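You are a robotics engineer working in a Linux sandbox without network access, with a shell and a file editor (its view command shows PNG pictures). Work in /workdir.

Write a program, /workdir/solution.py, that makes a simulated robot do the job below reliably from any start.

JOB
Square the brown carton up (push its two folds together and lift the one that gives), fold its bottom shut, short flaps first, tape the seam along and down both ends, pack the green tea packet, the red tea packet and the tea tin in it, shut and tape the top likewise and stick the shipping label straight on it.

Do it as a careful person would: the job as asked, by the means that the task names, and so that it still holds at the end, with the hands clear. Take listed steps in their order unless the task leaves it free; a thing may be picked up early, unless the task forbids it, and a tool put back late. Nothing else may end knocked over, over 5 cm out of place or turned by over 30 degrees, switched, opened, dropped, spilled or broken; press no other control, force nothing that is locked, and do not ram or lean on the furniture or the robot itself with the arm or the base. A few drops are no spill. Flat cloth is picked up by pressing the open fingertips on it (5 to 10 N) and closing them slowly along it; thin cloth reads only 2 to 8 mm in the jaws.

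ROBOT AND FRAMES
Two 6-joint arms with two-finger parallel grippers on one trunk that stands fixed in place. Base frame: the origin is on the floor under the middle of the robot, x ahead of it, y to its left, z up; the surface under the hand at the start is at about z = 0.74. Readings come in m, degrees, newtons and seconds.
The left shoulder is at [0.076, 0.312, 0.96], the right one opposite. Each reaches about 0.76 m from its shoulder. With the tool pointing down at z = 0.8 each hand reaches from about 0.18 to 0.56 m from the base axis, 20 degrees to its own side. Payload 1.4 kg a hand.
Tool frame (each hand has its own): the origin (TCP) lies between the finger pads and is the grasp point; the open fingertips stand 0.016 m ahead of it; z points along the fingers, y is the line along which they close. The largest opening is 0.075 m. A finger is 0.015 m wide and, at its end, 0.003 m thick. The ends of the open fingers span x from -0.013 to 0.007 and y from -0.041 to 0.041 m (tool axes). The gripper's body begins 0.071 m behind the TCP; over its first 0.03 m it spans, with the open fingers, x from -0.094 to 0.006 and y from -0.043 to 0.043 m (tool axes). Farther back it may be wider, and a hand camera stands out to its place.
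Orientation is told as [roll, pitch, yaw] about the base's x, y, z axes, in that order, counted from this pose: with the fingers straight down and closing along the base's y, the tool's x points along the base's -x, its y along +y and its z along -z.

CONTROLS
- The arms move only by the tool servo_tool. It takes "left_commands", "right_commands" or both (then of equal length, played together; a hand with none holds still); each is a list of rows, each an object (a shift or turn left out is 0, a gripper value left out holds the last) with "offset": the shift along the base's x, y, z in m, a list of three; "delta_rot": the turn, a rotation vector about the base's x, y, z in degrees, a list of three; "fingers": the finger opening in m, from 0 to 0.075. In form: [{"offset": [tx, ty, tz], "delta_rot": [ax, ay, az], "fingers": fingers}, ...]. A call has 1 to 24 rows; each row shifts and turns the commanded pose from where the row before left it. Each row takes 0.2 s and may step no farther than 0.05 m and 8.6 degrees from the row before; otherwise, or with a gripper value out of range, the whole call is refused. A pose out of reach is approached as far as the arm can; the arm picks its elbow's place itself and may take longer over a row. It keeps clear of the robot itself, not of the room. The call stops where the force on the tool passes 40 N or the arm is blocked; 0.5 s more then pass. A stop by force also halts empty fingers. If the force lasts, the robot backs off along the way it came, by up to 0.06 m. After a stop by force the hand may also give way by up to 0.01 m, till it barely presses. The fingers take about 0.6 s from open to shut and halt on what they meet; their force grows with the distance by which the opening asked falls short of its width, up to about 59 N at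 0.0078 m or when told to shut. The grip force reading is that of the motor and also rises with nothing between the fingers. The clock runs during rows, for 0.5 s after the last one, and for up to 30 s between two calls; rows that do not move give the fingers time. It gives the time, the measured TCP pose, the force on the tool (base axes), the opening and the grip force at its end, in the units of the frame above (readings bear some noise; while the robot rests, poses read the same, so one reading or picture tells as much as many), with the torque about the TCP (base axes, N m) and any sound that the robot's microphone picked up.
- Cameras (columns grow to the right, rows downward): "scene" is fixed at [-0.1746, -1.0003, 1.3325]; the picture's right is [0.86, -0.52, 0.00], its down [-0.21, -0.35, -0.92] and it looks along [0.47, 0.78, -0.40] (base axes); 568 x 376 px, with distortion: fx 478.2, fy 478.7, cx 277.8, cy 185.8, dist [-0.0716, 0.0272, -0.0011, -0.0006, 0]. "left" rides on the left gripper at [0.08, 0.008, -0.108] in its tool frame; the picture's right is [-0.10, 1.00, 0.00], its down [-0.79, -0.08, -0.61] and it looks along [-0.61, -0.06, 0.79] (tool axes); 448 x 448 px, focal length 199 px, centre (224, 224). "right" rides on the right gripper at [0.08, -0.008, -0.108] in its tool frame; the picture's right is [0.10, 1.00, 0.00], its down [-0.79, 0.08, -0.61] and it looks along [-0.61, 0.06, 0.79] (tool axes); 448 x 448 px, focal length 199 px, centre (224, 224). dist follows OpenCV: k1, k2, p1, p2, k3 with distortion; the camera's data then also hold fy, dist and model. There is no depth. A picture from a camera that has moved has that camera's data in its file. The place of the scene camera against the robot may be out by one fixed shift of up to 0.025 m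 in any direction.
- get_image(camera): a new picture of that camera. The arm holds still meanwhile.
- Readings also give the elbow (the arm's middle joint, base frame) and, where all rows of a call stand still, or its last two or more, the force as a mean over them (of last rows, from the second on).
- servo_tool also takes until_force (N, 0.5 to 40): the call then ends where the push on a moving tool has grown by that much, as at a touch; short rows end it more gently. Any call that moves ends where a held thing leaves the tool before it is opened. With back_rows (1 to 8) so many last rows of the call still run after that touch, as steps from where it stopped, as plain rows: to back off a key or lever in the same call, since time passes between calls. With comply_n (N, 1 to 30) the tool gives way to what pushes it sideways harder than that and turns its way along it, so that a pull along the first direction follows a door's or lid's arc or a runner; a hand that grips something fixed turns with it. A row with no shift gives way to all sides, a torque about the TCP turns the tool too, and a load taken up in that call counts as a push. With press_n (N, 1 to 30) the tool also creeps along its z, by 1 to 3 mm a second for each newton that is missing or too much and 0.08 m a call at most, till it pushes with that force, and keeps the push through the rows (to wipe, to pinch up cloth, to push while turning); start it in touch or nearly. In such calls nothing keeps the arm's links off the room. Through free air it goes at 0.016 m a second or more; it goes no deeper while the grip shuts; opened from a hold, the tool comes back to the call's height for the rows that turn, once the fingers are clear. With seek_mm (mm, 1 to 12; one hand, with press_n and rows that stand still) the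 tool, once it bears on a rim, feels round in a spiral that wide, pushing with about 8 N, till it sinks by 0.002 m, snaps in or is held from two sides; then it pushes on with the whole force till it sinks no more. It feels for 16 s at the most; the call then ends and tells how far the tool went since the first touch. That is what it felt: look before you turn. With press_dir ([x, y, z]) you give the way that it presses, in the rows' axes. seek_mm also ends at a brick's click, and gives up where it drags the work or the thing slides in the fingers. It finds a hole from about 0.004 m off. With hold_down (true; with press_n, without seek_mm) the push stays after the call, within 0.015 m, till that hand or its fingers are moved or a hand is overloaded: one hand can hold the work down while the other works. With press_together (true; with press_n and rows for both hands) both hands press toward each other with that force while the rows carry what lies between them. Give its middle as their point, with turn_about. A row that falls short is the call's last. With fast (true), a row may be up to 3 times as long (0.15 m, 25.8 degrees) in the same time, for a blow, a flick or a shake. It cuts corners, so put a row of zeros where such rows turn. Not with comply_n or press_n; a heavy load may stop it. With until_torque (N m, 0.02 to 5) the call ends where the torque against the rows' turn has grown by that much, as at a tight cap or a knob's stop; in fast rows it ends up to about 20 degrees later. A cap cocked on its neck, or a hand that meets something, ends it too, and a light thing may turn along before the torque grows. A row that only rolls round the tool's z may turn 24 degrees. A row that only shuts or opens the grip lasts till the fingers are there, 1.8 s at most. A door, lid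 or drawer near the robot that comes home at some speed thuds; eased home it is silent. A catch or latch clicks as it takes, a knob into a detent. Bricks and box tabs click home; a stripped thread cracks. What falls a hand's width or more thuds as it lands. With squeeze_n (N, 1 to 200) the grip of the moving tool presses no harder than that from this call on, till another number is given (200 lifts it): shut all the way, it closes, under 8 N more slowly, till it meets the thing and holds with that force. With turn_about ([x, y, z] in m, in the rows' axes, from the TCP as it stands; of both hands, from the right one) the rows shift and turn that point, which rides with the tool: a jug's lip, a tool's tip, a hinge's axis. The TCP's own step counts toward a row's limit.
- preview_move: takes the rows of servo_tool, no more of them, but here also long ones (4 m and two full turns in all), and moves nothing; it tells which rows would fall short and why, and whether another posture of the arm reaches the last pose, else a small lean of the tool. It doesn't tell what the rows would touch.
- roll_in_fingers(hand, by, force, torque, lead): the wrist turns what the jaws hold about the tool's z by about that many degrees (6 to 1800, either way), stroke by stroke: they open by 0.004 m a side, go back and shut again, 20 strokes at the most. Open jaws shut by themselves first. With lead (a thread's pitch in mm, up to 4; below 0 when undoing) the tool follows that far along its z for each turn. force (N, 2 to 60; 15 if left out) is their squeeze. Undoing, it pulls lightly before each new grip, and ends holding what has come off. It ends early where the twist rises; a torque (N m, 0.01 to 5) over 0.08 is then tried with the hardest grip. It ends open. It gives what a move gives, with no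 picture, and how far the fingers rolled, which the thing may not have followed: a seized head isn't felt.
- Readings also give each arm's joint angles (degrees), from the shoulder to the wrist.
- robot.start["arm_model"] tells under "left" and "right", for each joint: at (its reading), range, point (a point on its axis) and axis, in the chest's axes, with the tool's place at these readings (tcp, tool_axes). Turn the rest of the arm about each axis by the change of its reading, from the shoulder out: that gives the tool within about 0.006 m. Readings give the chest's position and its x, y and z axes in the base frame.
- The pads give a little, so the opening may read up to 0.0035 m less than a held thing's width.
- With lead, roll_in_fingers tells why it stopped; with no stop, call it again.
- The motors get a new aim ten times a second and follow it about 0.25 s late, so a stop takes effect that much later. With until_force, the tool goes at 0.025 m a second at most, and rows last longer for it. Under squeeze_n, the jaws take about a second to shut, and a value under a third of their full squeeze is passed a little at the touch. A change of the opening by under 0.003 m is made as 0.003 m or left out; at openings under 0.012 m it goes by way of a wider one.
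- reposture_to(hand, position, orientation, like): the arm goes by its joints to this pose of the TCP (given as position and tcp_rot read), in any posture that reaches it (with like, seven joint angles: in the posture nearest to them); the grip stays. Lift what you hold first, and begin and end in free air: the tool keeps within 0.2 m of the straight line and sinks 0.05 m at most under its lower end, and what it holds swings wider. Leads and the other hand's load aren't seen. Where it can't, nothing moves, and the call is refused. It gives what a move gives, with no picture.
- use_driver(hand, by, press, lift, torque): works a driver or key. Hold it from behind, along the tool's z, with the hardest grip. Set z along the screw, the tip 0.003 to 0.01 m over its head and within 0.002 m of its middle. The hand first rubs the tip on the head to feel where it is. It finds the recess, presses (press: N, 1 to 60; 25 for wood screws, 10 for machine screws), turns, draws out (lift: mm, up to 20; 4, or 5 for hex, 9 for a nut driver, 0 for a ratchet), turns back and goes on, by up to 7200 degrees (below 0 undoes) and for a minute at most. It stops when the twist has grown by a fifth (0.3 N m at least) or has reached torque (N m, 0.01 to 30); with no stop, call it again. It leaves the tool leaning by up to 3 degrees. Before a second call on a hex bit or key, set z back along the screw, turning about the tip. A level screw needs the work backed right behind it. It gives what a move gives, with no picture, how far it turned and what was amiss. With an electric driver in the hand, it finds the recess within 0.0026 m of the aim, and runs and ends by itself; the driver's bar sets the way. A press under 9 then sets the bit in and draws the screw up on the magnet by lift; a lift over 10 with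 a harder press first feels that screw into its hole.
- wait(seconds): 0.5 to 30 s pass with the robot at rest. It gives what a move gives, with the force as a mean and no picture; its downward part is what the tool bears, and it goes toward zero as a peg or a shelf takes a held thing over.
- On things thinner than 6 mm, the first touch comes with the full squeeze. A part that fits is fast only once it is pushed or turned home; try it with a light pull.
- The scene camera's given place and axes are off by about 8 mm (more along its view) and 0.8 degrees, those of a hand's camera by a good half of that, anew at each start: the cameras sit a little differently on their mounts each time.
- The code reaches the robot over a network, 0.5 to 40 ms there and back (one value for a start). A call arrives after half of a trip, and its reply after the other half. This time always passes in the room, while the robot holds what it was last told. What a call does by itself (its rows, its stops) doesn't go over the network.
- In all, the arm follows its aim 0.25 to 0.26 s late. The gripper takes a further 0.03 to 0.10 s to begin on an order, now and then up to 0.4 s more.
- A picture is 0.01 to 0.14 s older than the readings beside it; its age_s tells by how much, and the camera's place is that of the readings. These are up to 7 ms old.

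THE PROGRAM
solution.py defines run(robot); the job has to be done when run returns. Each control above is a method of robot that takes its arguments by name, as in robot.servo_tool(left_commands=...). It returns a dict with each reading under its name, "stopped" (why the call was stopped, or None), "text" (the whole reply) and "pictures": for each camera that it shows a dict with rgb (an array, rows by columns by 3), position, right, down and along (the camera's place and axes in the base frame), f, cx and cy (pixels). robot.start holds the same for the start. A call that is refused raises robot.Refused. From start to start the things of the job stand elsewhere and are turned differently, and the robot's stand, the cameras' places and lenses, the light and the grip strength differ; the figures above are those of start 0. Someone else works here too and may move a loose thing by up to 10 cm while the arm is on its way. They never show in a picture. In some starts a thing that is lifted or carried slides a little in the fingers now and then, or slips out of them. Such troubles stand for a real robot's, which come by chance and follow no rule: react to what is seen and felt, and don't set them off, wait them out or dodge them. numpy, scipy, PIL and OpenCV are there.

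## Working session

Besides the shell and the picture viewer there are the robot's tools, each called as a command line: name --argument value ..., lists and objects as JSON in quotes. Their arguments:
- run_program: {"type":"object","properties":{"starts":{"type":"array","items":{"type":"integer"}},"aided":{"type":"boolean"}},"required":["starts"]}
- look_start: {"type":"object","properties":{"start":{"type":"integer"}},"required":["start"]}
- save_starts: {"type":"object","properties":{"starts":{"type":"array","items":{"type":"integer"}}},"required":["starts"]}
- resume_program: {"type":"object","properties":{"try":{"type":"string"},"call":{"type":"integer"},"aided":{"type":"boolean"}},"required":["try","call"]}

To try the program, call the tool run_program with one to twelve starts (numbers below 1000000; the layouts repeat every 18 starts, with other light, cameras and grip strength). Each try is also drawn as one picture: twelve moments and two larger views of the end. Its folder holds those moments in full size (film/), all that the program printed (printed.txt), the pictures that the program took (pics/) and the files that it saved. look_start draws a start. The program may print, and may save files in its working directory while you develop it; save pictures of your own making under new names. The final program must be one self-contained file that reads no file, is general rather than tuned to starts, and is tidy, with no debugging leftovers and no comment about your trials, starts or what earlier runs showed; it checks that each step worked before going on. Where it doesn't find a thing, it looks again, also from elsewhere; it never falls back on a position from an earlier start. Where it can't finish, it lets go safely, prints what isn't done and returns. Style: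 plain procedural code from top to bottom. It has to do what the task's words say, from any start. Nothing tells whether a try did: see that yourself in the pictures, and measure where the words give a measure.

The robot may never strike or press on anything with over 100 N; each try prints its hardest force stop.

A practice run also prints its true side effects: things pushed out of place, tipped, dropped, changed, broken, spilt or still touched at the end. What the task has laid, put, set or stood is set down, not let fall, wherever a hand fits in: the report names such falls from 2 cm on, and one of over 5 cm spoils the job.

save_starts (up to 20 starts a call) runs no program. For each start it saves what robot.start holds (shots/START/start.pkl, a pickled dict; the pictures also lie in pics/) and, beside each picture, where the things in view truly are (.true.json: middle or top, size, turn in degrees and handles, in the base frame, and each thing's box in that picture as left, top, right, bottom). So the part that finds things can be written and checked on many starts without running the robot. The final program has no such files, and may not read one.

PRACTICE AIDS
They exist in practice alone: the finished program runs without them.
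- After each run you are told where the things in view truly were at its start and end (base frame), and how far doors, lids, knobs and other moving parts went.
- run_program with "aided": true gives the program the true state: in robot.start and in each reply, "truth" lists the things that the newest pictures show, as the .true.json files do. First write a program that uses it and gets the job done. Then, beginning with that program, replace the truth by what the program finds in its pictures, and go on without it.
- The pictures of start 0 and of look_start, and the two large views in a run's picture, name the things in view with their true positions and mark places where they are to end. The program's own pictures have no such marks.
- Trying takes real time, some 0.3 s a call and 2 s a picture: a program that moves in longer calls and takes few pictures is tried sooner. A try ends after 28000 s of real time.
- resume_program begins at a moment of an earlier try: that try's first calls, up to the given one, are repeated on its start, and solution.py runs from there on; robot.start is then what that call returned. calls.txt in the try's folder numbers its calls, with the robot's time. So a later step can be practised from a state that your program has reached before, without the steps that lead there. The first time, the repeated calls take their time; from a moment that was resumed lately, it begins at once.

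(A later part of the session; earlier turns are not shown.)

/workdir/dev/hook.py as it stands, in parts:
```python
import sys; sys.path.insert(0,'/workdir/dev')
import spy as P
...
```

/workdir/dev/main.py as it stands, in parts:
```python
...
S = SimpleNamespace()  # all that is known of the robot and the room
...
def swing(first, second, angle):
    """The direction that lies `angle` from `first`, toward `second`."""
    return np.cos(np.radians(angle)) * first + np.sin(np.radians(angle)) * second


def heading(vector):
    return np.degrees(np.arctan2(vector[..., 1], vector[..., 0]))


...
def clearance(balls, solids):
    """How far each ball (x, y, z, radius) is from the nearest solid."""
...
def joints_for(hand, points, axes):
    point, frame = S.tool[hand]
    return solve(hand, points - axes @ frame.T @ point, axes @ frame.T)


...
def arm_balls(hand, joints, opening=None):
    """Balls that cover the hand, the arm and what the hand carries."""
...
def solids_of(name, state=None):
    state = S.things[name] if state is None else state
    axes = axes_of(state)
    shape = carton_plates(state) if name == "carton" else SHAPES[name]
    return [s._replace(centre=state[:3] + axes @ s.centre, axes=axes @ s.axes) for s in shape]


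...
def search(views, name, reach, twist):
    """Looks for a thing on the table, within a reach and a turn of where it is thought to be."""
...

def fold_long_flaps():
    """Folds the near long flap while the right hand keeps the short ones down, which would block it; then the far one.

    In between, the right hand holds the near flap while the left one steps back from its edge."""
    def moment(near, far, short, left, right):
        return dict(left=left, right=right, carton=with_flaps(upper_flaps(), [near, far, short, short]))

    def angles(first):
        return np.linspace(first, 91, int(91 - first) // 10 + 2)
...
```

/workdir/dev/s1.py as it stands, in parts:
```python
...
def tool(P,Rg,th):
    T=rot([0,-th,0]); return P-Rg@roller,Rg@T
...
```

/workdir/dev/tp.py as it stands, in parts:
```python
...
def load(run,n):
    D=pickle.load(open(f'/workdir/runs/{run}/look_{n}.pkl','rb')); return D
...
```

```bash
cd /workdir; awk -F'[][ ]' '$2>=214 && $2<=233' runs/076_start81/log.txt | cut -c1-215 | sed 's/fold_long_flaps//; s/(4[0-9][0-9] -[0-9]* 86[0-9]) r180 p-\?0//'; echo; awk -F'[][ ]' '$2>=492 && $2<=535' runs/076_start81/log.txt | grep -v pic | cut -c1-170 | sed 's/(4[0-9][0-9] -[0-9]* 792) r-\?0.*//'
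```

```text
[214 390s] /fold/move l e=[-1 -2  6]/1 F=[-1  1  8] g0 r e=[ 0  0 -2]/0 F=[-3  0  1] g75  y88.8 w92.5 [40 -0 100 101|-1 2 nan 0]
[215 391s] /fold/move l e=[ 0 -2  8]/1 F=[-1  2  7] g0 r e=[-1  1 -2]/0 F=[ 2 -1  3] g75  y88.9 w92.5 [49 -0 100 101|-1 2 nan 0]
[216 392s] /fold/move l e=[ 0 -1 10]/1 F=[-1  1  7] g0 r e=[-1  0 -2]/0 F=[2 1 6] g75  y88.9 w92.4 [56 -0 100 101|-0 2 nan 0]
[217 392s] /fold/move l e=[ 1 -1  8]/0 F=[ 1 -1  5] g0 r e=[-1 -1 -2]/0 F=[0 0 2] g75  y89.2 w91.9 [67 -0 100 101|1 0 nan 0]
[218 393s] /fold/move l e=[0 0 5]/1 F=[ 2 -3  6] g0 r e=[-1  0 -2]/0 F=[-1 -1  2] g75  y90.2 w90.7 [80 -1 100 101|2 -2 nan 0]
[219 394s] /fold/move l e=[0 2 2]/1 F=[0 0 6] g0 r e=[ 1  1 -2]/0 F=[-3 -2  1] g75  y91.1 w89.5 [91 -1 100 102|2 -2 nan 0]
[220 395s] /fold/move l e=[0 1 2]/0 F=[0 1 6] g0 r e=[ 3  1 -1]/1 F=[ 0  0 -2] g75  y91.1 w89.5 [90 -1 90 90|2 -1 nan 0]
[221 396s] /fold/move l e=[1 1 2]/0 F=[0 0 6] g0 r e=[ 0 -1  1]/0 F=[4 0 0] g75  y91.1 w89.5 [90 -1 90 90|2 -1 nan 0]
[222 398s] /fold/move l e=[0 0 2]/0 F=[2 2 6] g0 r e=[-6 -3  2]/1 F=[-2  1 22] g74  y91.2 w89.5 [90 -1 90 90|1 -1 nan 0]
[223 398s] /fold/move l e=[ 0 -2  5]/1 F=[ 0  0 -2] g0 r e=[ 0 -2  2]/1 F=[-4  0 19] g74  y91.1 w89.5 [90 -1 90 90|-3 4 nan 0]
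[224 400s] /fold/move l e=[-1  2 -6]/2 F=[ 4 -3 -2] g0 r e=[ 1 -2  2]/1 F=[-1  0 21] g74  y91.0 w89.5 [90 -1 90 90|-4 5 nan 0]
[225 401s] /fold/move l e=[-1  0  2]/1 F=[1 0 8] g0 r e=[ 2 -1  2]/1 F=[-3  0 18] g74  y91.1 w89.5 [90 -1 90 90|-5 6 nan 0]
[226 403s] /fold/move l e=[1 0 2]/1 F=[-1  2  6] g0 r e=[3 6 0]/2 F=[-3 -1 -2] g75  y91.3 w89.5 [90 -1 90 90|-1 1 nan 0]
[227 407s] /fold/move l e=[0 0 2]/1 F=[1 0 6] g0 r e=[-2  0  0]/0 F=[-2  1  1] g0  y91.3 w89.5 [90 -1 90 90|-1 1 nan 0]
[228 408s] /fold/move l e=[ 0 -1  3]/0 F=[-1  0  6] g0 r e=[-2  2  1]/1 F=[ 0 -1  2] g0  y91.3 w89.5 [90 -1 90 90|-1 1 nan 0]
[229 409s] /fold/move l e=[0 0 2]/0 F=[ 1 -2  6] g0 r e=[-10  -3 -25]/6 F=[-2  1  0] g0  y91.3 w89.4 [90 -2 90 90|-1 1 nan 0]
[230 411s] /fold/back_off r e=[11  1 -6]/2 F=[-5  1 -1] g0  y92.7 w88.1 [90 -2 90 90|-1 2 nan 0]
[231 412s] /fold/back_off l e=[-9 11 21]/6 F=[-2  0 -1] g0 r e=[ 3 -3 52]/1 F=[ 0  0 -2] g0  y94.1 w87.4 [68 -1 89 87|-1 2 nan 0]
[232 414s] /fold/back_off l e=[-4  5 43]/2 F=[ 0  0 -3] g0 r e=[-3 -1 50]/0 F=[ 1  0 -3] g0  y94.1 w87.4 [53 -1 89 85|-1 2 nan nan]
[233 415s] d_long_flaps/check_flaps/look/wait  y94.1 w87.4 [53 -1 89 85|-1 2 nan nan]

[492 746s] ##   look carton 0.6 slr 0.52 
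[493 748s] <lambda>/pack/look/wait 
[496 748s] ##   look green tea packet 2.7 slr 0.67 (620 -44 746) r0 p0 y-7.3 TRUE (606 -44 768) y82.0 t0 cpu1
[497 753s] _reach/take/approach/travel/follow l e=[-1 -3  6]/1 F=[-3  1  2] g70 
[498 754s] thin_reach/take/approach/look/wait 
[501 754s] ##   look green tea packet 1.2 slr 0.41 (618 -47 747) r0 p0 y-11.8 TRUE (606 -44 768) y82.0 t0 cpu1
[502 756s] /put_in/set_within_reach/take/move l e=[-7  2 -3]/2 F=[-7  5  0] g70 
[503 757s] /set_within_reach/take/settle/move l e=[ 0 -3  0]/1 F=[ 2 -2  0] g70 
[504 758s] /set_within_reach/take/settle/move l e=[ 4 -2  4]/1 F=[-5  4  0] g70 
[505 758s] /set_within_reach/take/settle/move l e=[1 2 0]/0 F=[ 3 -3  0] g70 
[506 759s] n/set_within_reach/take/creep/move l e=[-1  2  9]/0 F=[ 1  0 14] g70 
[507 760s] n/set_within_reach/take/creep/move l e=[-1  2 19]/1 F=[-2  0 30] g70 
[507 760s] ## PRINT Could not pack the green tea packet: something is in the left hand's way.
[508 762s] back_off l e=[ 1 -3 28]/1 F=[ 0  0 -2] g70 
[509 763s] back_off l e=[-3  2 51]/0 F=[ 0  0 -2] g70 
[510 764s] <lambda>/pack/bring/look/wait 
[512 764s] ##   look carton 0.9 sr 0.55 
[513 766s] <lambda>/pack/look/wait 
[516 766s] ##   look green tea packet 1.3 slr 0.32 (599 -37 745) r0 p0 y-10.1 TRUE (606 -44 768) y82.0 t0 cpu1
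[516 766s] ##   adapt 22.8 cpu0
[517 769s] _reach/take/approach/travel/follow l e=[ 0 -1  6]/0 F=[-7  5 -1] g70 
[518 770s] thin_reach/take/approach/look/wait 
[521 770s] ##   look green tea packet inf slr 0.25 (609 -44 745) r0 p0 y-8.6 TRUE (606 -44 768) y82.0 t0 cpu1
[522 775s] ach/look/glance/face/travel/follow r e=[-1  1 -1]/1 F=[ 0  0 -2] g0 
[523 776s] ach/take/approach/look/glance/wait 
[524 776s] ##   look green tea packet 0.7 slrr 0.59 (617 -42 747) r0 p0 y-6.2 TRUE (606 -44 768) y82.0 t0 cpu0
[525 778s] _reach/take/approach/travel/follow l e=[-4  2  5]/1 F=[1 0 2] g70 
[526 779s] thin_reach/take/approach/look/wait 
[529 779s] ##   look green tea packet 0.6 slr 0.63 (617 -44 748) r0 p0 y-8.1 TRUE (606 -44 768) y82.0 t0 cpu1
[530 781s] /put_in/set_within_reach/take/move l e=[-5  4  4]/1 F=[0 0 0] g70 
[531 781s] /set_within_reach/take/settle/move l e=[ 0 -1  1]/0 F=[-4  2  2] g70 
[532 782s] n/set_within_reach/take/creep/move l e=[ 0 -2  8]/1 F=[ 4 -3 15] g70 
[533 783s] n/set_within_reach/take/creep/move l e=[ 0 -1 19]/1 F=[ 0 -2 29] g70 
[533 783s] ## PRINT Could not pack the green tea packet: something is in the left hand's way.
[534 785s] back_off l e=[ 0 -1 28]/1 F=[ 2 -1 -2] g70 
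[535 786s] back_off l e=[-1  0 52]/0 F=[ 0  0 -1] g70 
```

```bash
cd /workdir; grep -n "PRINT" runs/076_start89/notes.txt runs/076_start88/notes.txt runs/076_start76/notes.txt | cut -c1-160; n=$(grep "stands up" runs/076_start89/notes.txt | head -1 | sed 's/\[\([0-9]*\) .*/\1/'); awk -F'[][ ]' -v n=$n '$2>=n-24 && $2<=n' runs/076_start89/log.txt | grep -v pic | cut -c1-215 | sed 's/fold_long_flaps//; s/(4[0-9][0-9] -[0-9]* [0-9]*) r[-0-9]* p-\?0//'
```

```text
runs/076_start89/notes.txt:22:[235 405s] PRINT Could not fold the long bottom flaps: a flap stands up again.
runs/076_start89/notes.txt:94:[715 1010s] PRINT Could not fold the long top flaps: a flap stands up again.
runs/076_start88/notes.txt:11:[137 269s] PRINT Could not square the carton up: the carton is not square.
runs/076_start88/notes.txt:22:[204 429s] PRINT Could not turn its bottom up: the carton was not found.
runs/076_start76/notes.txt:16:[131 202s] PRINT Could not push the carton's folds together: the carton stays flat.
runs/076_start76/notes.txt:59:[468 685s] PRINT Could not tape the bottom: something is in the right hand's way.
runs/076_start76/notes.txt:87:[596 840s] PRINT Could not tape the bottom: the left hand cannot reach.
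runs/076_start76/notes.txt:92:[615 861s] PRINT Could not tape the bottom: the right hand cannot reach.
[211 379s] /fold/move l e=[-1 -1  4]/1 F=[-4  5 10] g0 r e=[ 2 -1 -2]/0 F=[0 0 2] g75  y90.0 w89.4 [22 -1 98 102|-3 6 nan nan]
[212 380s] /fold/move l e=[-1 -2  6]/1 F=[-3  2  8] g0 r e=[ 2  0 -2]/0 F=[-3 -2  2] g75  y90.0 w89.4 [32 -1 98 102|-3 6 nan nan]
[213 381s] /fold/move l e=[ 1 -1  6]/0 F=[-1  1  7] g0 r e=[ 1  1 -2]/0 F=[3 2 5] g75  y90.0 w89.4 [41 -1 98 102|-2 5 nan nan]
[214 382s] /fold/move l e=[-1 -2  8]/0 F=[-1  1  6] g0 r e=[-1  0 -1]/0 F=[-4 -2  4] g75  y90.1 w89.4 [50 -1 98 102|-1 4 nan nan]
[215 382s] /fold/move l e=[ 1 -1  8]/0 F=[ 0 -2  7] g0 r e=[-1 -1 -1]/0 F=[-4 -3  3] g75  y90.1 w89.4 [59 -1 97 102|-1 4 nan nan]
[216 383s] /fold/move l e=[1 1 7]/0 F=[ 1 -1  6] g0 r e=[ 0  1 -1]/0 F=[-5 -4  3] g75  y90.7 w88.6 [69 -2 97 102|0 2 nan nan]
[217 384s] /fold/move l e=[0 0 5]/1 F=[ 2 -2  6] g0 r e=[-1  1 -1]/0 F=[-2 -1  5] g75  y91.1 w88.2 [80 -2 97 102|1 1 nan nan]
[218 384s] /fold/move l e=[0 1 3]/1 F=[0 0 7] g0 r e=[ 0  1 -1]/0 F=[1 0 7] g75  y91.3 w87.8 [90 -2 98 102|1 1 nan nan]
[219 386s] /fold/move l e=[0 0 3]/0 F=[-1  3  8] g0 r e=[ 0  3 -2]/1 F=[ 0  1 -3] g75  y91.4 w87.7 [90 -1 90 90|1 1 nan nan]
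[220 387s] /fold/move l e=[0 0 4]/0 F=[-3  3  6] g0 r e=[0 1 1]/1 F=[3 2 2] g75  y91.4 w87.8 [90 -1 90 90|1 1 nan nan]
[221 388s] /fold/move l e=[0 0 4]/0 F=[1 0 4] g0 r e=[-5 -5  3]/1 F=[-3  1 24] g75  y91.4 w87.8 [90 -1 90 90|1 1 nan nan]
[222 389s] /fold/move l e=[-1 -1  2]/1 F=[-1  0 -2] g0 r e=[ 0 -4  3]/1 F=[-2  0 22] g75  y91.2 w87.8 [90 -1 90 90|-3 5 nan nan]
[223 390s] /fold/move l e=[-2  1 -2]/1 F=[ 2 -1 -2] g0 r e=[ 2 -4  3]/1 F=[-4  0 21] g75  y91.4 w87.8 [90 -1 90 90|-4 6 nan nan]
[224 391s] /fold/move l e=[-2  0  2]/1 F=[-1  0  7] g0 r e=[ 2 -3  3]/1 F=[-2  0 22] g75  y91.2 w87.8 [90 -1 90 90|-4 6 nan nan]
[225 394s] /fold/move l e=[0 0 3]/1 F=[-1  1  6] g0 r e=[ 1 11  4]/3 F=[-4 -2 -2] g75  y91.2 w87.8 [90 -1 90 90|-0 2 nan nan]
[226 397s] /fold/move l e=[1 0 3]/0 F=[0 0 5] g0 r e=[-3 -1 -4]/1 F=[0 0 2] g0  y91.2 w87.8 [90 -1 90 90|-0 2 nan nan]
[227 398s] /fold/move l e=[1 0 3]/0 F=[ 1 -1  6] g0 r e=[-3  3  0]/1 F=[ 0 -1  2] g0  y91.3 w87.8 [90 -2 90 90|-0 2 nan nan]
[228 399s] /fold/move l e=[1 0 3]/0 F=[ 1 -1  5] g0 r e=[-11  -4 -27]/6 F=[0 0 2] g0  y91.3 w87.8 [90 -2 90 90|-0 2 nan nan]
[229 401s] /fold/back_off r e=[11  1 -6]/1 F=[-5  0 -1] g0  y93.1 w87.4 [90 -2 90 90|-0 3 nan nan]
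[230 403s] /fold/back_off l e=[-12  10  23]/6 F=[ 0 -1 -1] g0 r e=[ 1 -2 52]/0 F=[-2  0 -2] g0  y94.4 w87.4 [63 -1 89 87|-0 3 nan nan]
[231 404s] /fold/back_off l e=[-2  4 45]/1 F=[ 0 -1 -2] g0 r e=[-2 -3 50]/0 F=[ 1  0 -2] g0  y94.4 w87.4 [53 -1 89 85|-0 2 nan nan]
[232 405s] d_long_flaps/check_flaps/look/wait  y94.4 w87.4 [53 -1 89 85|-0 2 nan nan]
[235 405s] ##   look carton 0.5 slr 0.50  y93.6 w87.4 [51 -1 90 90|0 0 0 0] TRUE (427 -120 866) r180 p-0 y94.4 w87.4 [53 -1 89 85|-0 2 nan nan] cpu1
[235 405s] ## PRINT Could not fold the long bottom flaps: a flap stands up again.
```

```bash
cd /workdir; cat > dev/ff.py <<'E'
import sys,re,glob; sys.path.insert(0,'/workdir/dev')
from main import *
def st(s):
    m=re.search(r'\((-?\d+) (-?\d+) (-?\d+)\) r(-?\d+) p(-?\d+) y([-\d.]+) w([\d.]+) \[(.*?)\|(.*?)\]',s)
    return np.r_[[int(m[i])/1000 for i in (1,2,3)],float(m[4]),float(m[5]),float(m[6]),float(m[7]),np.nan_to_num([float(x) for x in (m[8]+' '+m[9]).split()])]
def edge(s,side):
    up=s[3]>90; k=(4 if up else 2) if side<0 else (1 if up else 5)
    p=solids_of('carton',s)[k]; al=swing(X,Y,s[5])
    return p.centre+p.axes[:,2]*0.0375+side*0.078*al,np.cross(al,Z)
for r in sorted(glob.glob(f'runs/{sys.argv[1]}_start*')):
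    L=open(r+'/log.txt').read().split('\n'); last=None; seen=False
    for i,l in enumerate(L):
        if 'look carton' in l: last=l; seen=False
        if 'fold/move' in l and 'long' in l and l.count(' g0')==2 and not seen:
            seen=True; a,b=last.split('TRUE'); t0=st(b); t1=st(L[i+1]); est=st(a)
            e0,ac=edge(t0,-1); e1,_=edge(t1,-1); ee,_=edge(est,-1)
            f=lambda s: re.search(r'r e=\[(.*?)\]/\d+ F=\[(.*?)\]',s).groups() if ' r e=' in s else ''
            print(r[5:],int(t0[3]),'moved across %.1f'%((e1-e0)@ac*1000),'esterr %.1f'%(((e0-t0[:3])-(ee-est[:3]))@ac*1000),'z %.1f'%((e0-ee)[2]*1000),f(L[i+1])[0],'|',*f(L[i+2]),'|',*f(L[i+3]),'far',t1[8] if t0[3]>90 else t1[11],st(L[i+2])[8 if t0[3]>90 else 11])
E
python dev/ff.py 076
```

```text
076_start74 180 moved across 7.1 esterr 1.1 z 1.0 -1  2  3 | 3 1 2 -1  0 11 | 3 1 3 4 1 8 far -1.0 -1.0
076_start74 0 moved across 2.1 esterr 0.9 z 0.0 2 1 3 | 2 0 1 -1  0 12 | 3 0 2 4 0 8 far -1.0 -1.0
076_start76 180 moved across 5.8 esterr 0.9 z 1.0 -2  2  3 | 3 0 3 -1  1 14 |  3 -1  4  3  0 11 far -1.0 -1.0
076_start77 180 moved across 5.2 esterr -0.1 z 1.0 -3  2  2 |  3 -1  2  0  0 11 | 3 0 3 3 0 9 far -1.0 -2.0
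076_start81 180 moved across 9.4 esterr 0.1 z 1.0 -2  2  1 | -10  -3 -25 -2  1  0 | 11  1 -6 -5  1 -1 far -1.0 -2.0
076_start81 180 moved across 7.3 esterr -1.3 z 1.0 -1  1  3 | 3 0 3 -1  1 11 |  3 -1  3  4  0 11 far -1.0 -0.0
076_start81 0 moved across 2.0 esterr -1.0 z -0.0 0 1 3 | 2 0 1 -2  1 13 | 2 0 2 3 0 9 far -0.0 -2.0
076_start82 180 moved across 3.8 esterr 2.3 z 1.0 0 1 2 | 2 1 2 -2  0  9 | 3 0 3  3 -1  8 far -1.0 -1.0
076_start82 0 moved across 1.1 esterr 0.8 z 0.0 0 1 2 | 2 0 1 -2  1 13 |  5 -1  2  3  0 11 far -1.0 -2.0
076_start83 180 moved across 9.1 esterr -0.4 z 1.0 -1  1  3 | 3 0 2  0  1 11 |  3 -2  3 2 1 9 far -1.0 -2.0
076_start84 180 moved across 4.7 esterr -0.6 z 1.0 -1  0  2 |  3 -1  2 -1  0 10 |  4 -1  2  2 -1  9 far -1.0 -1.0
076_start84 0 moved across -0.1 esterr -0.1 z 0.0 2 1 3 |  2 -1  0  1  0 13 |  3 -2  2  2  0 10 far -0.0 -2.0
076_start85 180 moved across 8.2 esterr 0.7 z 1.0 -1  3  1 | 2 1 2  0  0 11 | 3 0 2  3  1 10 far -1.0 -1.0
076_start86 180 moved across 6.0 esterr -0.3 z 1.0 0 1 4 | 3 1 3  0  0 13 | 3 1 4  1  1 10 far -1.0 -1.0
076_start86 0 moved across 1.2 esterr 0.1 z 0.0 1 1 3 | 2 0 3  0  0 14 |  3 -1  4  3  0 10 far -1.0 -2.0
076_start87 180 moved across 8.0 esterr -0.4 z 1.0 -1  2  2 | 3 1 2  0  0 11 | 3 0 3 3 0 8 far -1.0 -1.0
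076_start87 0 moved across -0.9 esterr 0.0 z 0.0 -1  0  4 | 3 0 1 -1  0 14 | 5 0 3  3 -1 10 far 0.0 -2.0
076_start88 180 moved across 2.4 esterr 2.6 z 1.0 -1  0  2 | 2 0 1  0  0 12 | 1 0 2 3 1 9 far -1.0 -1.0
076_start88 0 moved across 1.7 esterr -0.5 z 0.0 0 0 4 |  2 -1  1 -2  1 12 |  4 -1  3 3 1 9 far -1.0 -3.0
076_start89 180 moved across 7.3 esterr 0.4 z 1.0 -3  3  0 | -11  -4 -27 0 0 2 | 11  1 -6 -5  0 -1 far -2.0 -2.0
076_start89 180 moved across 5.7 esterr 0.9 z 1.0 -2  2  2 | 3 0 2 -1  0 12 | 3 0 3 3 1 8 far -1.0 -2.0
076_start89 0 moved across 5.2 esterr 0.9 z 0.0 -1  2  2 | 1 1 2  0 -1 10 | 1 1 2 4 1 7 far -1.0 -1.0
```

```bash
cd /workdir; awk -F'[][ ]' '$2>=692 && $2<=715' runs/076_start89/log.txt | grep -v pic | cut -c1-235 | sed 's/fold_long_flaps//; s/(4[0-9][0-9] -[0-9]* [0-9]*) r[-0-9]* p-\?0//; s/\[[^[|]*|/[/' | awk 'NR<4 || NR>9'; awk -F'[][ ]' '$2>=536 && $2<=566' runs/076_start81/log.txt | grep -v pic | cut -c1-150 | sed 's/(4[0-9][0-9] -[0-9]* 792) r-\?0.*//' | grep -v wait; cat > dev/c1.py <<'E'
import sys,pickle; sys.path.insert(0,'/workdir/dev')
from main import *
np.set_printoptions(precision=3,suppress=True,linewidth=200)
for n in sys.argv[2:]:
    D=pickle.load(open(f'runs/{sys.argv[1]}/look_{n}.pkl','rb')); vars(S).update(D['S'])
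    h='left'; name='green tea packet'; p,ax=S.aim[h][:2]; t=ax@S.tool[h][1].T
    print(n,'aim',p,'tilt',np.degrees(np.arccos(-t[2,2])).round(),'head',heading(t[:,2]).round(),'x',t[:,0],S.things[name],'feeder',S.things['feeder'])
    for rise in (0.04,0.03,0.02,0):
        j,sp=joints_for(h,S.things[name][:3]+rise*Z,ax); b=arm_balls(h,j,0.07)
        print('  ',rise,j.round(),{k:(int(c.argmin()),round(c.min()*1000)) for k in S.things for c in [clearance(b,solids_of(k))] if c.min()<0.03})
E
ls runs/076_start81/look_5[0-5]*; python dev/c1.py 076_start81 501 529
```

```text
[692 989s] /fold/move l e=[0 1 0]/1 F=[ 1 -1  9] g0 r e=[-3 -1 -3]/1 F=[-3  0  4] g75  y98.0 w89.1 [0 -1 100 100]
[693 990s] /fold/move l e=[1 2 0]/1 F=[-2  3  8] g0 r e=[-2  0 -3]/1 F=[1 0 5] g75  y98.0 w89.1 [-0 8 100 100]
[694 991s] /fold/move l e=[1 1 0]/1 F=[-4  5  9] g0 r e=[ 0  0 -4]/0 F=[0 0 5] g75  y98.0 w89.1 [-1 17 101 101]
[701 996s] /fold/move l e=[0 0 4]/0 F=[ 1 -1  6] g0 r e=[ 1  0 -3]/0 F=[-3  0  1] g75  y98.0 w89.1 [-1 79 100 101]
[702 997s] /fold/move l e=[0 0 4]/0 F=[ 2 -2  5] g0 r e=[ 0  1 -3]/0 F=[3 1 3] g75  y98.3 w89.1 [-1 88 100 101]
[703 998s] /fold/move l e=[0 0 2]/0 F=[1 2 6] g0 r e=[ 2 -1 -2]/1 F=[ 1  1 -1] g75  y98.2 w89.1 [-1 90 90 90]
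[704 999s] /fold/move l e=[-1  0  3]/0 F=[1 1 5] g0 r e=[ 0 -1  0]/0 F=[3 0 1] g75  y98.2 w89.1 [-1 90 90 90]
[705 1000s] /fold/move l e=[0 0 2]/0 F=[-1  2  6] g0 r e=[-8 -2  0]/2 F=[-5 -2 21] g75  y98.3 w89.1 [-1 90 90 90]
[706 1001s] /fold/move l e=[-1 -3  7]/0 F=[ 0  0 -2] g0 r e=[-8 -2  0]/2 F=[-3 -3 23] g75  y98.3 w89.1 [-1 90 90 90]
[707 1002s] /fold/move l e=[-3  1 -8]/2 F=[ 3 -2 -3] g0 r e=[-8 -2 -1]/2 F=[-6 -4 26] g75  y98.3 w89.1 [-1 90 90 90]
[708 1003s] /fold/move l e=[-1  3  1]/0 F=[0 0 8] g0 r e=[-8 -2 -1]/2 F=[-7 -5 25] g75  y98.3 w89.1 [-1 90 90 90]
[709 1006s] /fold/move l e=[0 1 2]/0 F=[0 1 8] g0 r e=[22  6  1]/4 F=[ 1  0 -2] g75  y98.2 w89.1 [-1 90 90 90]
[710 1008s] /fold/back_off l e=[-7 11 23]/6 F=[ 1 -2 -1] g0  y98.2 w89.1 [-1 70 88 89]
[711 1009s] /fold/back_off l e=[-5  5 41]/2 F=[ 1  0 -3] g0  y98.2 w89.1 [-1 52 86 88]
[712 1010s] d_long_flaps/check_flaps/look/wait  y98.2 w89.1 [-1 52 86 88]
[715 1010s] ##   look carton 0.5 slr 0.47  y97.8 w89.3 [-1 53 90 90] TRUE (417 -225 792) r-0 p-0 y98.3 w89.1 [nan nan nan nan|-1 52 86 88] cpu1
[715 1010s] ## PRINT Could not fold the long top flaps: a flap stands up again.
[538 787s] ##   look carton 0.7 sr 0.58 
[542 789s] ##   look green tea packet 0.5 slr 0.63 (617 -44 748) r0 p0 y-8.0 TRUE (606 -44 768) y82.0 t0 cpu0
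[543 792s] _reach/take/approach/travel/follow l e=[-2  2  4]/0 F=[-8  6 -1] g70 
[547 793s] ##   look green tea packet 0.6 slr 0.64 (617 -43 748) r0 p0 y-7.8 TRUE (606 -44 768) y82.0 t0 cpu1
[548 794s] /put_in/set_within_reach/take/move l e=[-6  3  2]/1 F=[-1  0  1] g70 
[549 795s] /set_within_reach/take/settle/move l e=[0 0 1]/0 F=[-3  3  2] g70 
[550 796s] n/set_within_reach/take/creep/move l e=[0 0 3]/1 F=[1 0 2] g70 
[551 797s] n/set_within_reach/take/creep/move l e=[1 0 3]/0 F=[-1  0  1] g70 
[552 798s] n/set_within_reach/take/creep/move l e=[0 1 2]/0 F=[-2  1  2] g70 
[553 801s] in/set_within_reach/take/hold/grip l e=[ 2 -1  2]/1 F=[-8  5  1] g51 
[554 802s] in/set_within_reach/take/hold/grip l e=[ 2 -1  2]/1 F=[-6  5  1] g51 
[555 804s] /pack/put_in/set_within_reach/move l e=[ 1  0 -2]/0 F=[ 1  1 -4] g51 
[556 810s] ch/set_down/approach/travel/follow l e=[-2  5  0]/1 F=[ 2 -4 -2] g51 
[560 810s] ##   look tea board 0.8 slr 0.58 (527 51 740) r0 p0 y172.6 TRUE ? cpu1
[561 813s] _in/set_within_reach/set_down/move l e=[-3  6  2]/1 F=[-1  0  1] g51 
[562 813s] _within_reach/set_down/settle/move l e=[0 1 1]/1 F=[-2  2  2] g51 
[563 814s] t_within_reach/set_down/creep/move l e=[0 1 2]/1 F=[ 0 -1  2] g51 
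[564 815s] t_within_reach/set_down/creep/move l e=[-2  1  0]/1 F=[-2  4  6] g51 
[565 817s] _within_reach/set_down/let_go/grip l e=[-4  1 -3]/1 F=[ 0 -1  2] g68 
[565 817s] ##   let go at (385 -112 740) r0 p0 y-10.0
[566 818s] _in/set_within_reach/set_down/move l e=[ 4 -7  2]/1 F=[ 0  0 -2] g68 
runs/076_start81/look_501.pkl
runs/076_start81/look_512.pkl
runs/076_start81/look_516.pkl
runs/076_start81/look_521.pkl
runs/076_start81/look_524.pkl
runs/076_start81/look_529.pkl
runs/076_start81/look_538.pkl
runs/076_start81/look_542.pkl
runs/076_start81/look_547.pkl
runs/076_start81/look_55.pkl
501 aim [ 0.62  -0.044  0.846] tilt 47.0 head -7.0 x [-0.682  0.088 -0.726] [ 0.62  -0.044  0.746  0.     0.    -7.341] feeder [  0.461   0.06    0.748   0.      0.    171.665]
   0.04 [-35.  69.  44.  28. 108. -22.] {'feeder': (21, 7), 'green tea packet': (1, 20), 'tea tin': (1, 23)}
   0.03 [-35.  70.  45.  26. 108. -22.] {'feeder': (21, 5), 'green tea packet': (1, 12), 'tea tin': (1, 16)}
   0.02 [-35.  71.  45.  24. 108. -22.] {'feeder': (21, 5), 'green tea packet': (1, 6), 'tea tin': (3, 13)}
   0 [-35.  72.  46.  22. 108. -22.] {'feeder': (21, 5), 'green tea packet': (2, 2), 'tea tin': (5, 9), 'tea board': (1, 16)}
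529 aim [ 0.617 -0.042  0.847] tilt 47.0 head -6.0 x [-0.674  0.073 -0.735] [ 0.617 -0.042  0.747  0.     0.    -6.2  ] feeder [  0.46    0.061   0.748   0.      0.    171.747]
   0.04 [-35.  67.  48.  25. 110. -23.] {'feeder': (21, 8), 'green tea packet': (0, 20), 'tea tin': (1, 23)}
   0.03 [-35.  68.  48.  24. 110. -23.] {'feeder': (21, 6), 'green tea packet': (1, 12), 'tea tin': (1, 16)}
   0.02 [-35.  69.  49.  22. 110. -23.] {'feeder': (21, 6), 'green tea packet': (1, 6), 'tea tin': (1, 12)}
   0 [-35.  71.  50.  20. 110. -23.] {'feeder': (21, 6), 'green tea packet': (2, 2), 'tea tin': (3, 9), 'tea board': (1, 17)}
```

```bash
cd /workdir; python dev/c1.py 076_start81 547 | head -1; grep -nE "PRINT|SHORT|STOP" runs/076_start83/notes.txt | cut -c1-220; n=$(grep "farther" runs/076_start83/notes.txt | head -1 | sed 's/\[\([0-9]*\) .*/\1/'); awk -F'[][ ]' -v n=$n '$2>=n-14 && $2<=n' runs/076_start83/log.txt | grep -v pic | cut -c1-100; cat runs/076_start*/notes.txt | grep SHORT | cut -d']' -f2 | cut -c1-140 | sed 's/[0-9]\+/N/g' | sort | uniq -c | sort -rn | head
```

```text
547 aim [ 0.617 -0.044  0.848] tilt 46.0 head -8.0 x [-0.683  0.096 -0.724] [ 0.617 -0.044  0.748  0.     0.    -7.959] feeder [  0.46    0.062   0.748   0.      0.    171.859]
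41:[358 564s]   SHORT right hand : row 1 (row 1: the arm would meet the other arm; short by 0.006 m and 3.0 degrees)
42:[359 565s]   SHORT right hand : row 1 (row 1: the arm would meet the other arm; short by 0.016 m and 2.0 degrees)
43:[360 566s]   SHORT right hand : row 1 (row 1: the arm would meet the other arm; short by 0.007 m and 0.0 degrees)
44:[361 566s]   SHORT right hand : row 1 (row 1: the arm would meet the other arm; short by 0.006 m and 0.0 degrees)
45:[362 567s]   SHORT right hand : row 1 (row 1: the arm would meet the other arm; short by 0.006 m and 0.0 degrees)
46:[363 568s]   SHORT right hand : row 1 (row 1: the arm would meet the other arm; short by 0.006 m and 0.0 degrees)
47:[364 569s]   SHORT right hand : row 1 (row 1: the arm would meet the other arm; short by 0.007 m and 0.0 degrees)
48:[365 569s]   SHORT right hand : row 1 (row 1: the arm would meet the other arm; short by 0.006 m and 0.0 degrees)
49:[366 570s]   SHORT right hand : row 1 (row 1: the arm would meet the other arm; short by 0.006 m and 0.0 degrees)
50:[366 570s] PRINT Could not tape the bottom: the roller does not find the carton's far end.
51:[367 571s]   SHORT right hand : row 1 (row 1: the arm would meet the other arm; short by 0.004 m and 0.0 degrees)
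52:[368 572s]   SHORT right hand : row 1 (row 1: the arm would meet the other arm; short by 0.006 m and 0.0 degrees)
55:[373 575s]   SHORT right hand : row 2 (row 2: the arm would meet the other arm; short by 0.006 m and 0.0 degrees)
56:[374 577s] PRINT Could not tape the bottom: row 1 steps farther than a row can; nothing moved.
71:[419 634s]   SHORT right hand : row 2 (row 2: the arm would meet the other arm; short by 0.003 m and 2.0 degrees)
77:[444 673s] PRINT Could not tape the bottom: something is in the right hand's way.
[360 566s] ##   SHORT right hand : row 1 (row 1: the arm would meet the other arm; short by 0.007 m 
[360 566s] seal/tape_seam/roll_over_edge/move r e=[ 11 -18  18]/2 F=[ 0 -4 -2] g22 (433 -228 866) r1
[361 566s] ##   SHORT right hand : row 1 (row 1: the arm would meet the other arm; short by 0.006 m 
[361 566s] seal/tape_seam/roll_over_edge/move r e=[ 14 -22  18]/2 F=[-1 -4 -2] g22 (433 -228 866) r1
[362 567s] ##   SHORT right hand : row 1 (row 1: the arm would meet the other arm; short by 0.006 m 
[362 567s] seal/tape_seam/roll_over_edge/move r e=[ 17 -28  18]/2 F=[ 0 -2 -2] g22 (433 -228 866) r1
[363 568s] ##   SHORT right hand : row 1 (row 1: the arm would meet the other arm; short by 0.006 m 
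[363 568s] seal/tape_seam/roll_over_edge/move r e=[ 20 -33  18]/2 F=[ 0 -3 -2] g22 (433 -228 866) r1
[364 569s] ##   SHORT right hand : row 1 (row 1: the arm would meet the other arm; short by 0.007 m 
[364 569s] seal/tape_seam/roll_over_edge/move r e=[ 23 -38  18]/2 F=[ 0 -3 -2] g22 (433 -228 866) r1
[365 569s] ##   SHORT right hand : row 1 (row 1: the arm would meet the other arm; short by 0.006 m 
[365 569s] seal/tape_seam/roll_over_edge/move r e=[ 26 -43  18]/2 F=[-1 -2 -2] g22 (433 -228 866) r1
[366 570s] ##   SHORT right hand : row 1 (row 1: the arm would meet the other arm; short by 0.006 m 
[366 570s] seal/tape_seam/roll_over_edge/move r e=[ 29 -48  18]/2 F=[ 0 -3 -1] g22 (433 -228 866) r1
[366 570s] ## PRINT Could not tape the bottom: the roller does not find the carton's far end.
[367 571s] ##   SHORT right hand : row 1 (row 1: the arm would meet the other arm; short by 0.004 m 
[367 571s] back_off l e=[0 0 2]/1 F=[-4  3 10] g0 r e=[-2 10 -3]/3 F=[ 0 -1 -7] g22 (433 -228 866) r
[368 572s] ##   SHORT right hand : row 1 (row 1: the arm would meet the other arm; short by 0.006 m 
[368 572s] back_off l e=[4 3 1]/2 F=[-3  2  6] g0 r e=[-1  2  3]/0 F=[ 0  0 -8] g22 (434 -228 866) r
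[369 573s] seal/look/wait (434 -228 866) r180 p-0 y120.8 w87.4 [90 90 90 90|1 nan -0 nan] (337 -63 1
[372 573s] ##   look carton 1.1 slr 0.55 (423 -234 865) r180 p0 y120.6 w88.3 [85 85 90 90|0 0 0 0] T
[372 573s] ##   grip tape gun [187.  31.  60.] (368 -132 928) r91 p40 y-59.2 TRUE (337 -63 1060) y-5
[373 575s] ##   SHORT right hand : row 2 (row 2: the arm would meet the other arm; short by 0.006 m 
[373 575s] l/tape_seam/approach/travel/follow r e=[-156  273  -57]/20 F=[-1  0 -6] g22 (434 -227 866
[374 577s] l/tape_seam/approach/travel/follow r e=[-219  255 -148]/13 F=[-1  2 -4] g22 (435 -228 866
[374 577s] ## PRINT Could not tape the bottom: row 1 steps farther than a row can; nothing moved.
     17    SHORT right hand : row N (row N: the arm would meet the other arm; short by N.N m and N.N degrees)
      3    SHORT left hand : row N (row N: the arm would meet the robot's body; short by N.N m and N.N degrees)
```

```bash
cd /workdir; grep -h -B1 -A3 "SHORT left" runs/076_start*/log.txt | cut -c1-150; cat runs/0[67]*/notes.txt | grep SHORT | cut -d']' -f2 | cut -c1-140 | sed 's/[0-9]\+/N/g' | sort | uniq -c | sort -rn | head; grep -rh "out of reach" runs/0[0-3]*/printed.txt runs/0[0-3]*/*.txt 2>/dev/null | cut -c1-330 | sort | uniq | shuf -n 4 --random-source=dev/main.py
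```

```text
[477 725s] ##   look carton 0.5 slr 0.44 (428 -216 865) r180 p0 y123.6 w89.4 [90 90 90 90|0 0 0 0] TRUE (422 -211 866) r180 p0 y124.2 w89.2 [90 90 90 
[478 727s] ##   SHORT left hand : row 5 (row 5: the arm would meet the robot's body; short by 0.005 m and 1.0 degrees)
[478 727s] <lambda>/turn_over/carry/move l e=[-2  2  4]/0 F=[0 0 0] g0 r e=[ 2  0 -2]/1 F=[0 0 2] g0 (422 -211 866) r180 p-0 y124.2 w89.2 [90 nan 90 9
[479 728s] ambda>/turn_over/carry/settle/move l e=[-1  1  5]/0 F=[0 0 2] g0 r e=[ 0  0 -1]/0 F=[-2  2 -1] g0 (422 -211 866) r180 p0 y124.2 w89.2 [90 9
[480 729s] ##   SHORT left hand : row 1 (row 1: the arm would meet the robot's body; short by 0.003 m and 0.0 degrees)
[480 729s] ambda>/turn_over/carry/settle/move l e=[-1  1  5]/0 F=[0 1 0] g0 r e=[-1  1 -1]/0 F=[ 2 -1 -1] g0 (422 -211 866) r180 p0 y124.2 w89.2 [90 9
[481 729s] ##   SHORT left hand : row 1 (row 1: the arm would meet the robot's body; short by 0.004 m and 0.0 degrees)
[481 729s] ambda>/turn_over/carry/settle/move l e=[-2  1  5]/0 F=[-1  1  2] g0 r e=[-1  0  1]/0 F=[-1  2  0] g0 (422 -211 866) r180 p0 y124.2 w89.2 [9
[482 731s] <lambda>/turn_over/carry/move l e=[-1  2  4]/0 F=[-3  6  3] g0 r e=[ 1 -1  1]/1 F=[ 3 -5 -1] g0 (424 -211 866) r180 p-0 y124.8 w89.2 [90 90
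[483 732s] <lambda>/turn_over/carry/move l e=[-2  1  1]/0 F=[-4  5  1] g0 r e=[-1  1  2]/1 F=[ 4 -6 -1] g0 (424 -210 867) r180 p0 y124.8 w89.2 [90 90 
     59    SHORT right hand : row N (row N: the arm would meet the other arm; short by N.N m and N.N degrees)
     22    SHORT right hand : row N (row N: the arm would meet the robot's body; short by N.N m and N.N degrees)
      9    SHORT left hand : row N (row N: the arm would meet the robot's body; short by N.N m and N.N degrees)
      7    SHORT right hand : row N (row N: joint N at its end (N is at the shoulder); short by N.N m and N.N degrees)
[28]  t=27.3 cmd=[ 0.56 -0.49  0.85] r p=[0.4663, -0.5032, 0.9223] r=[-1.6, -2.1, 0.0] F=[3.7, -2.2, -0.3] g=0.0751/0.2  right hand out of reach, approached as far as the arm can: row 1 (row 1: joint 4 at its end (1 is at the shoulder); short by 0.025 m and 0.0 degrees) | stops so far: 1, the hardest at 41 N
[4]  t=7.2 cmd=[ 0.35 -0.02  0.88] r p=[0.3317, -0.0332, 0.8767] r=[-3.9, -1.5, -71.7] F=[-2.0, -4.1, 0.4] g=0.0004/0.1  right hand out of reach, approached as far as the arm can: row 11 (row 11: joint 6 at its end (1 is at the shoulder); short by 0.001 m and 3.0 degrees  C=[None, None, None]
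```

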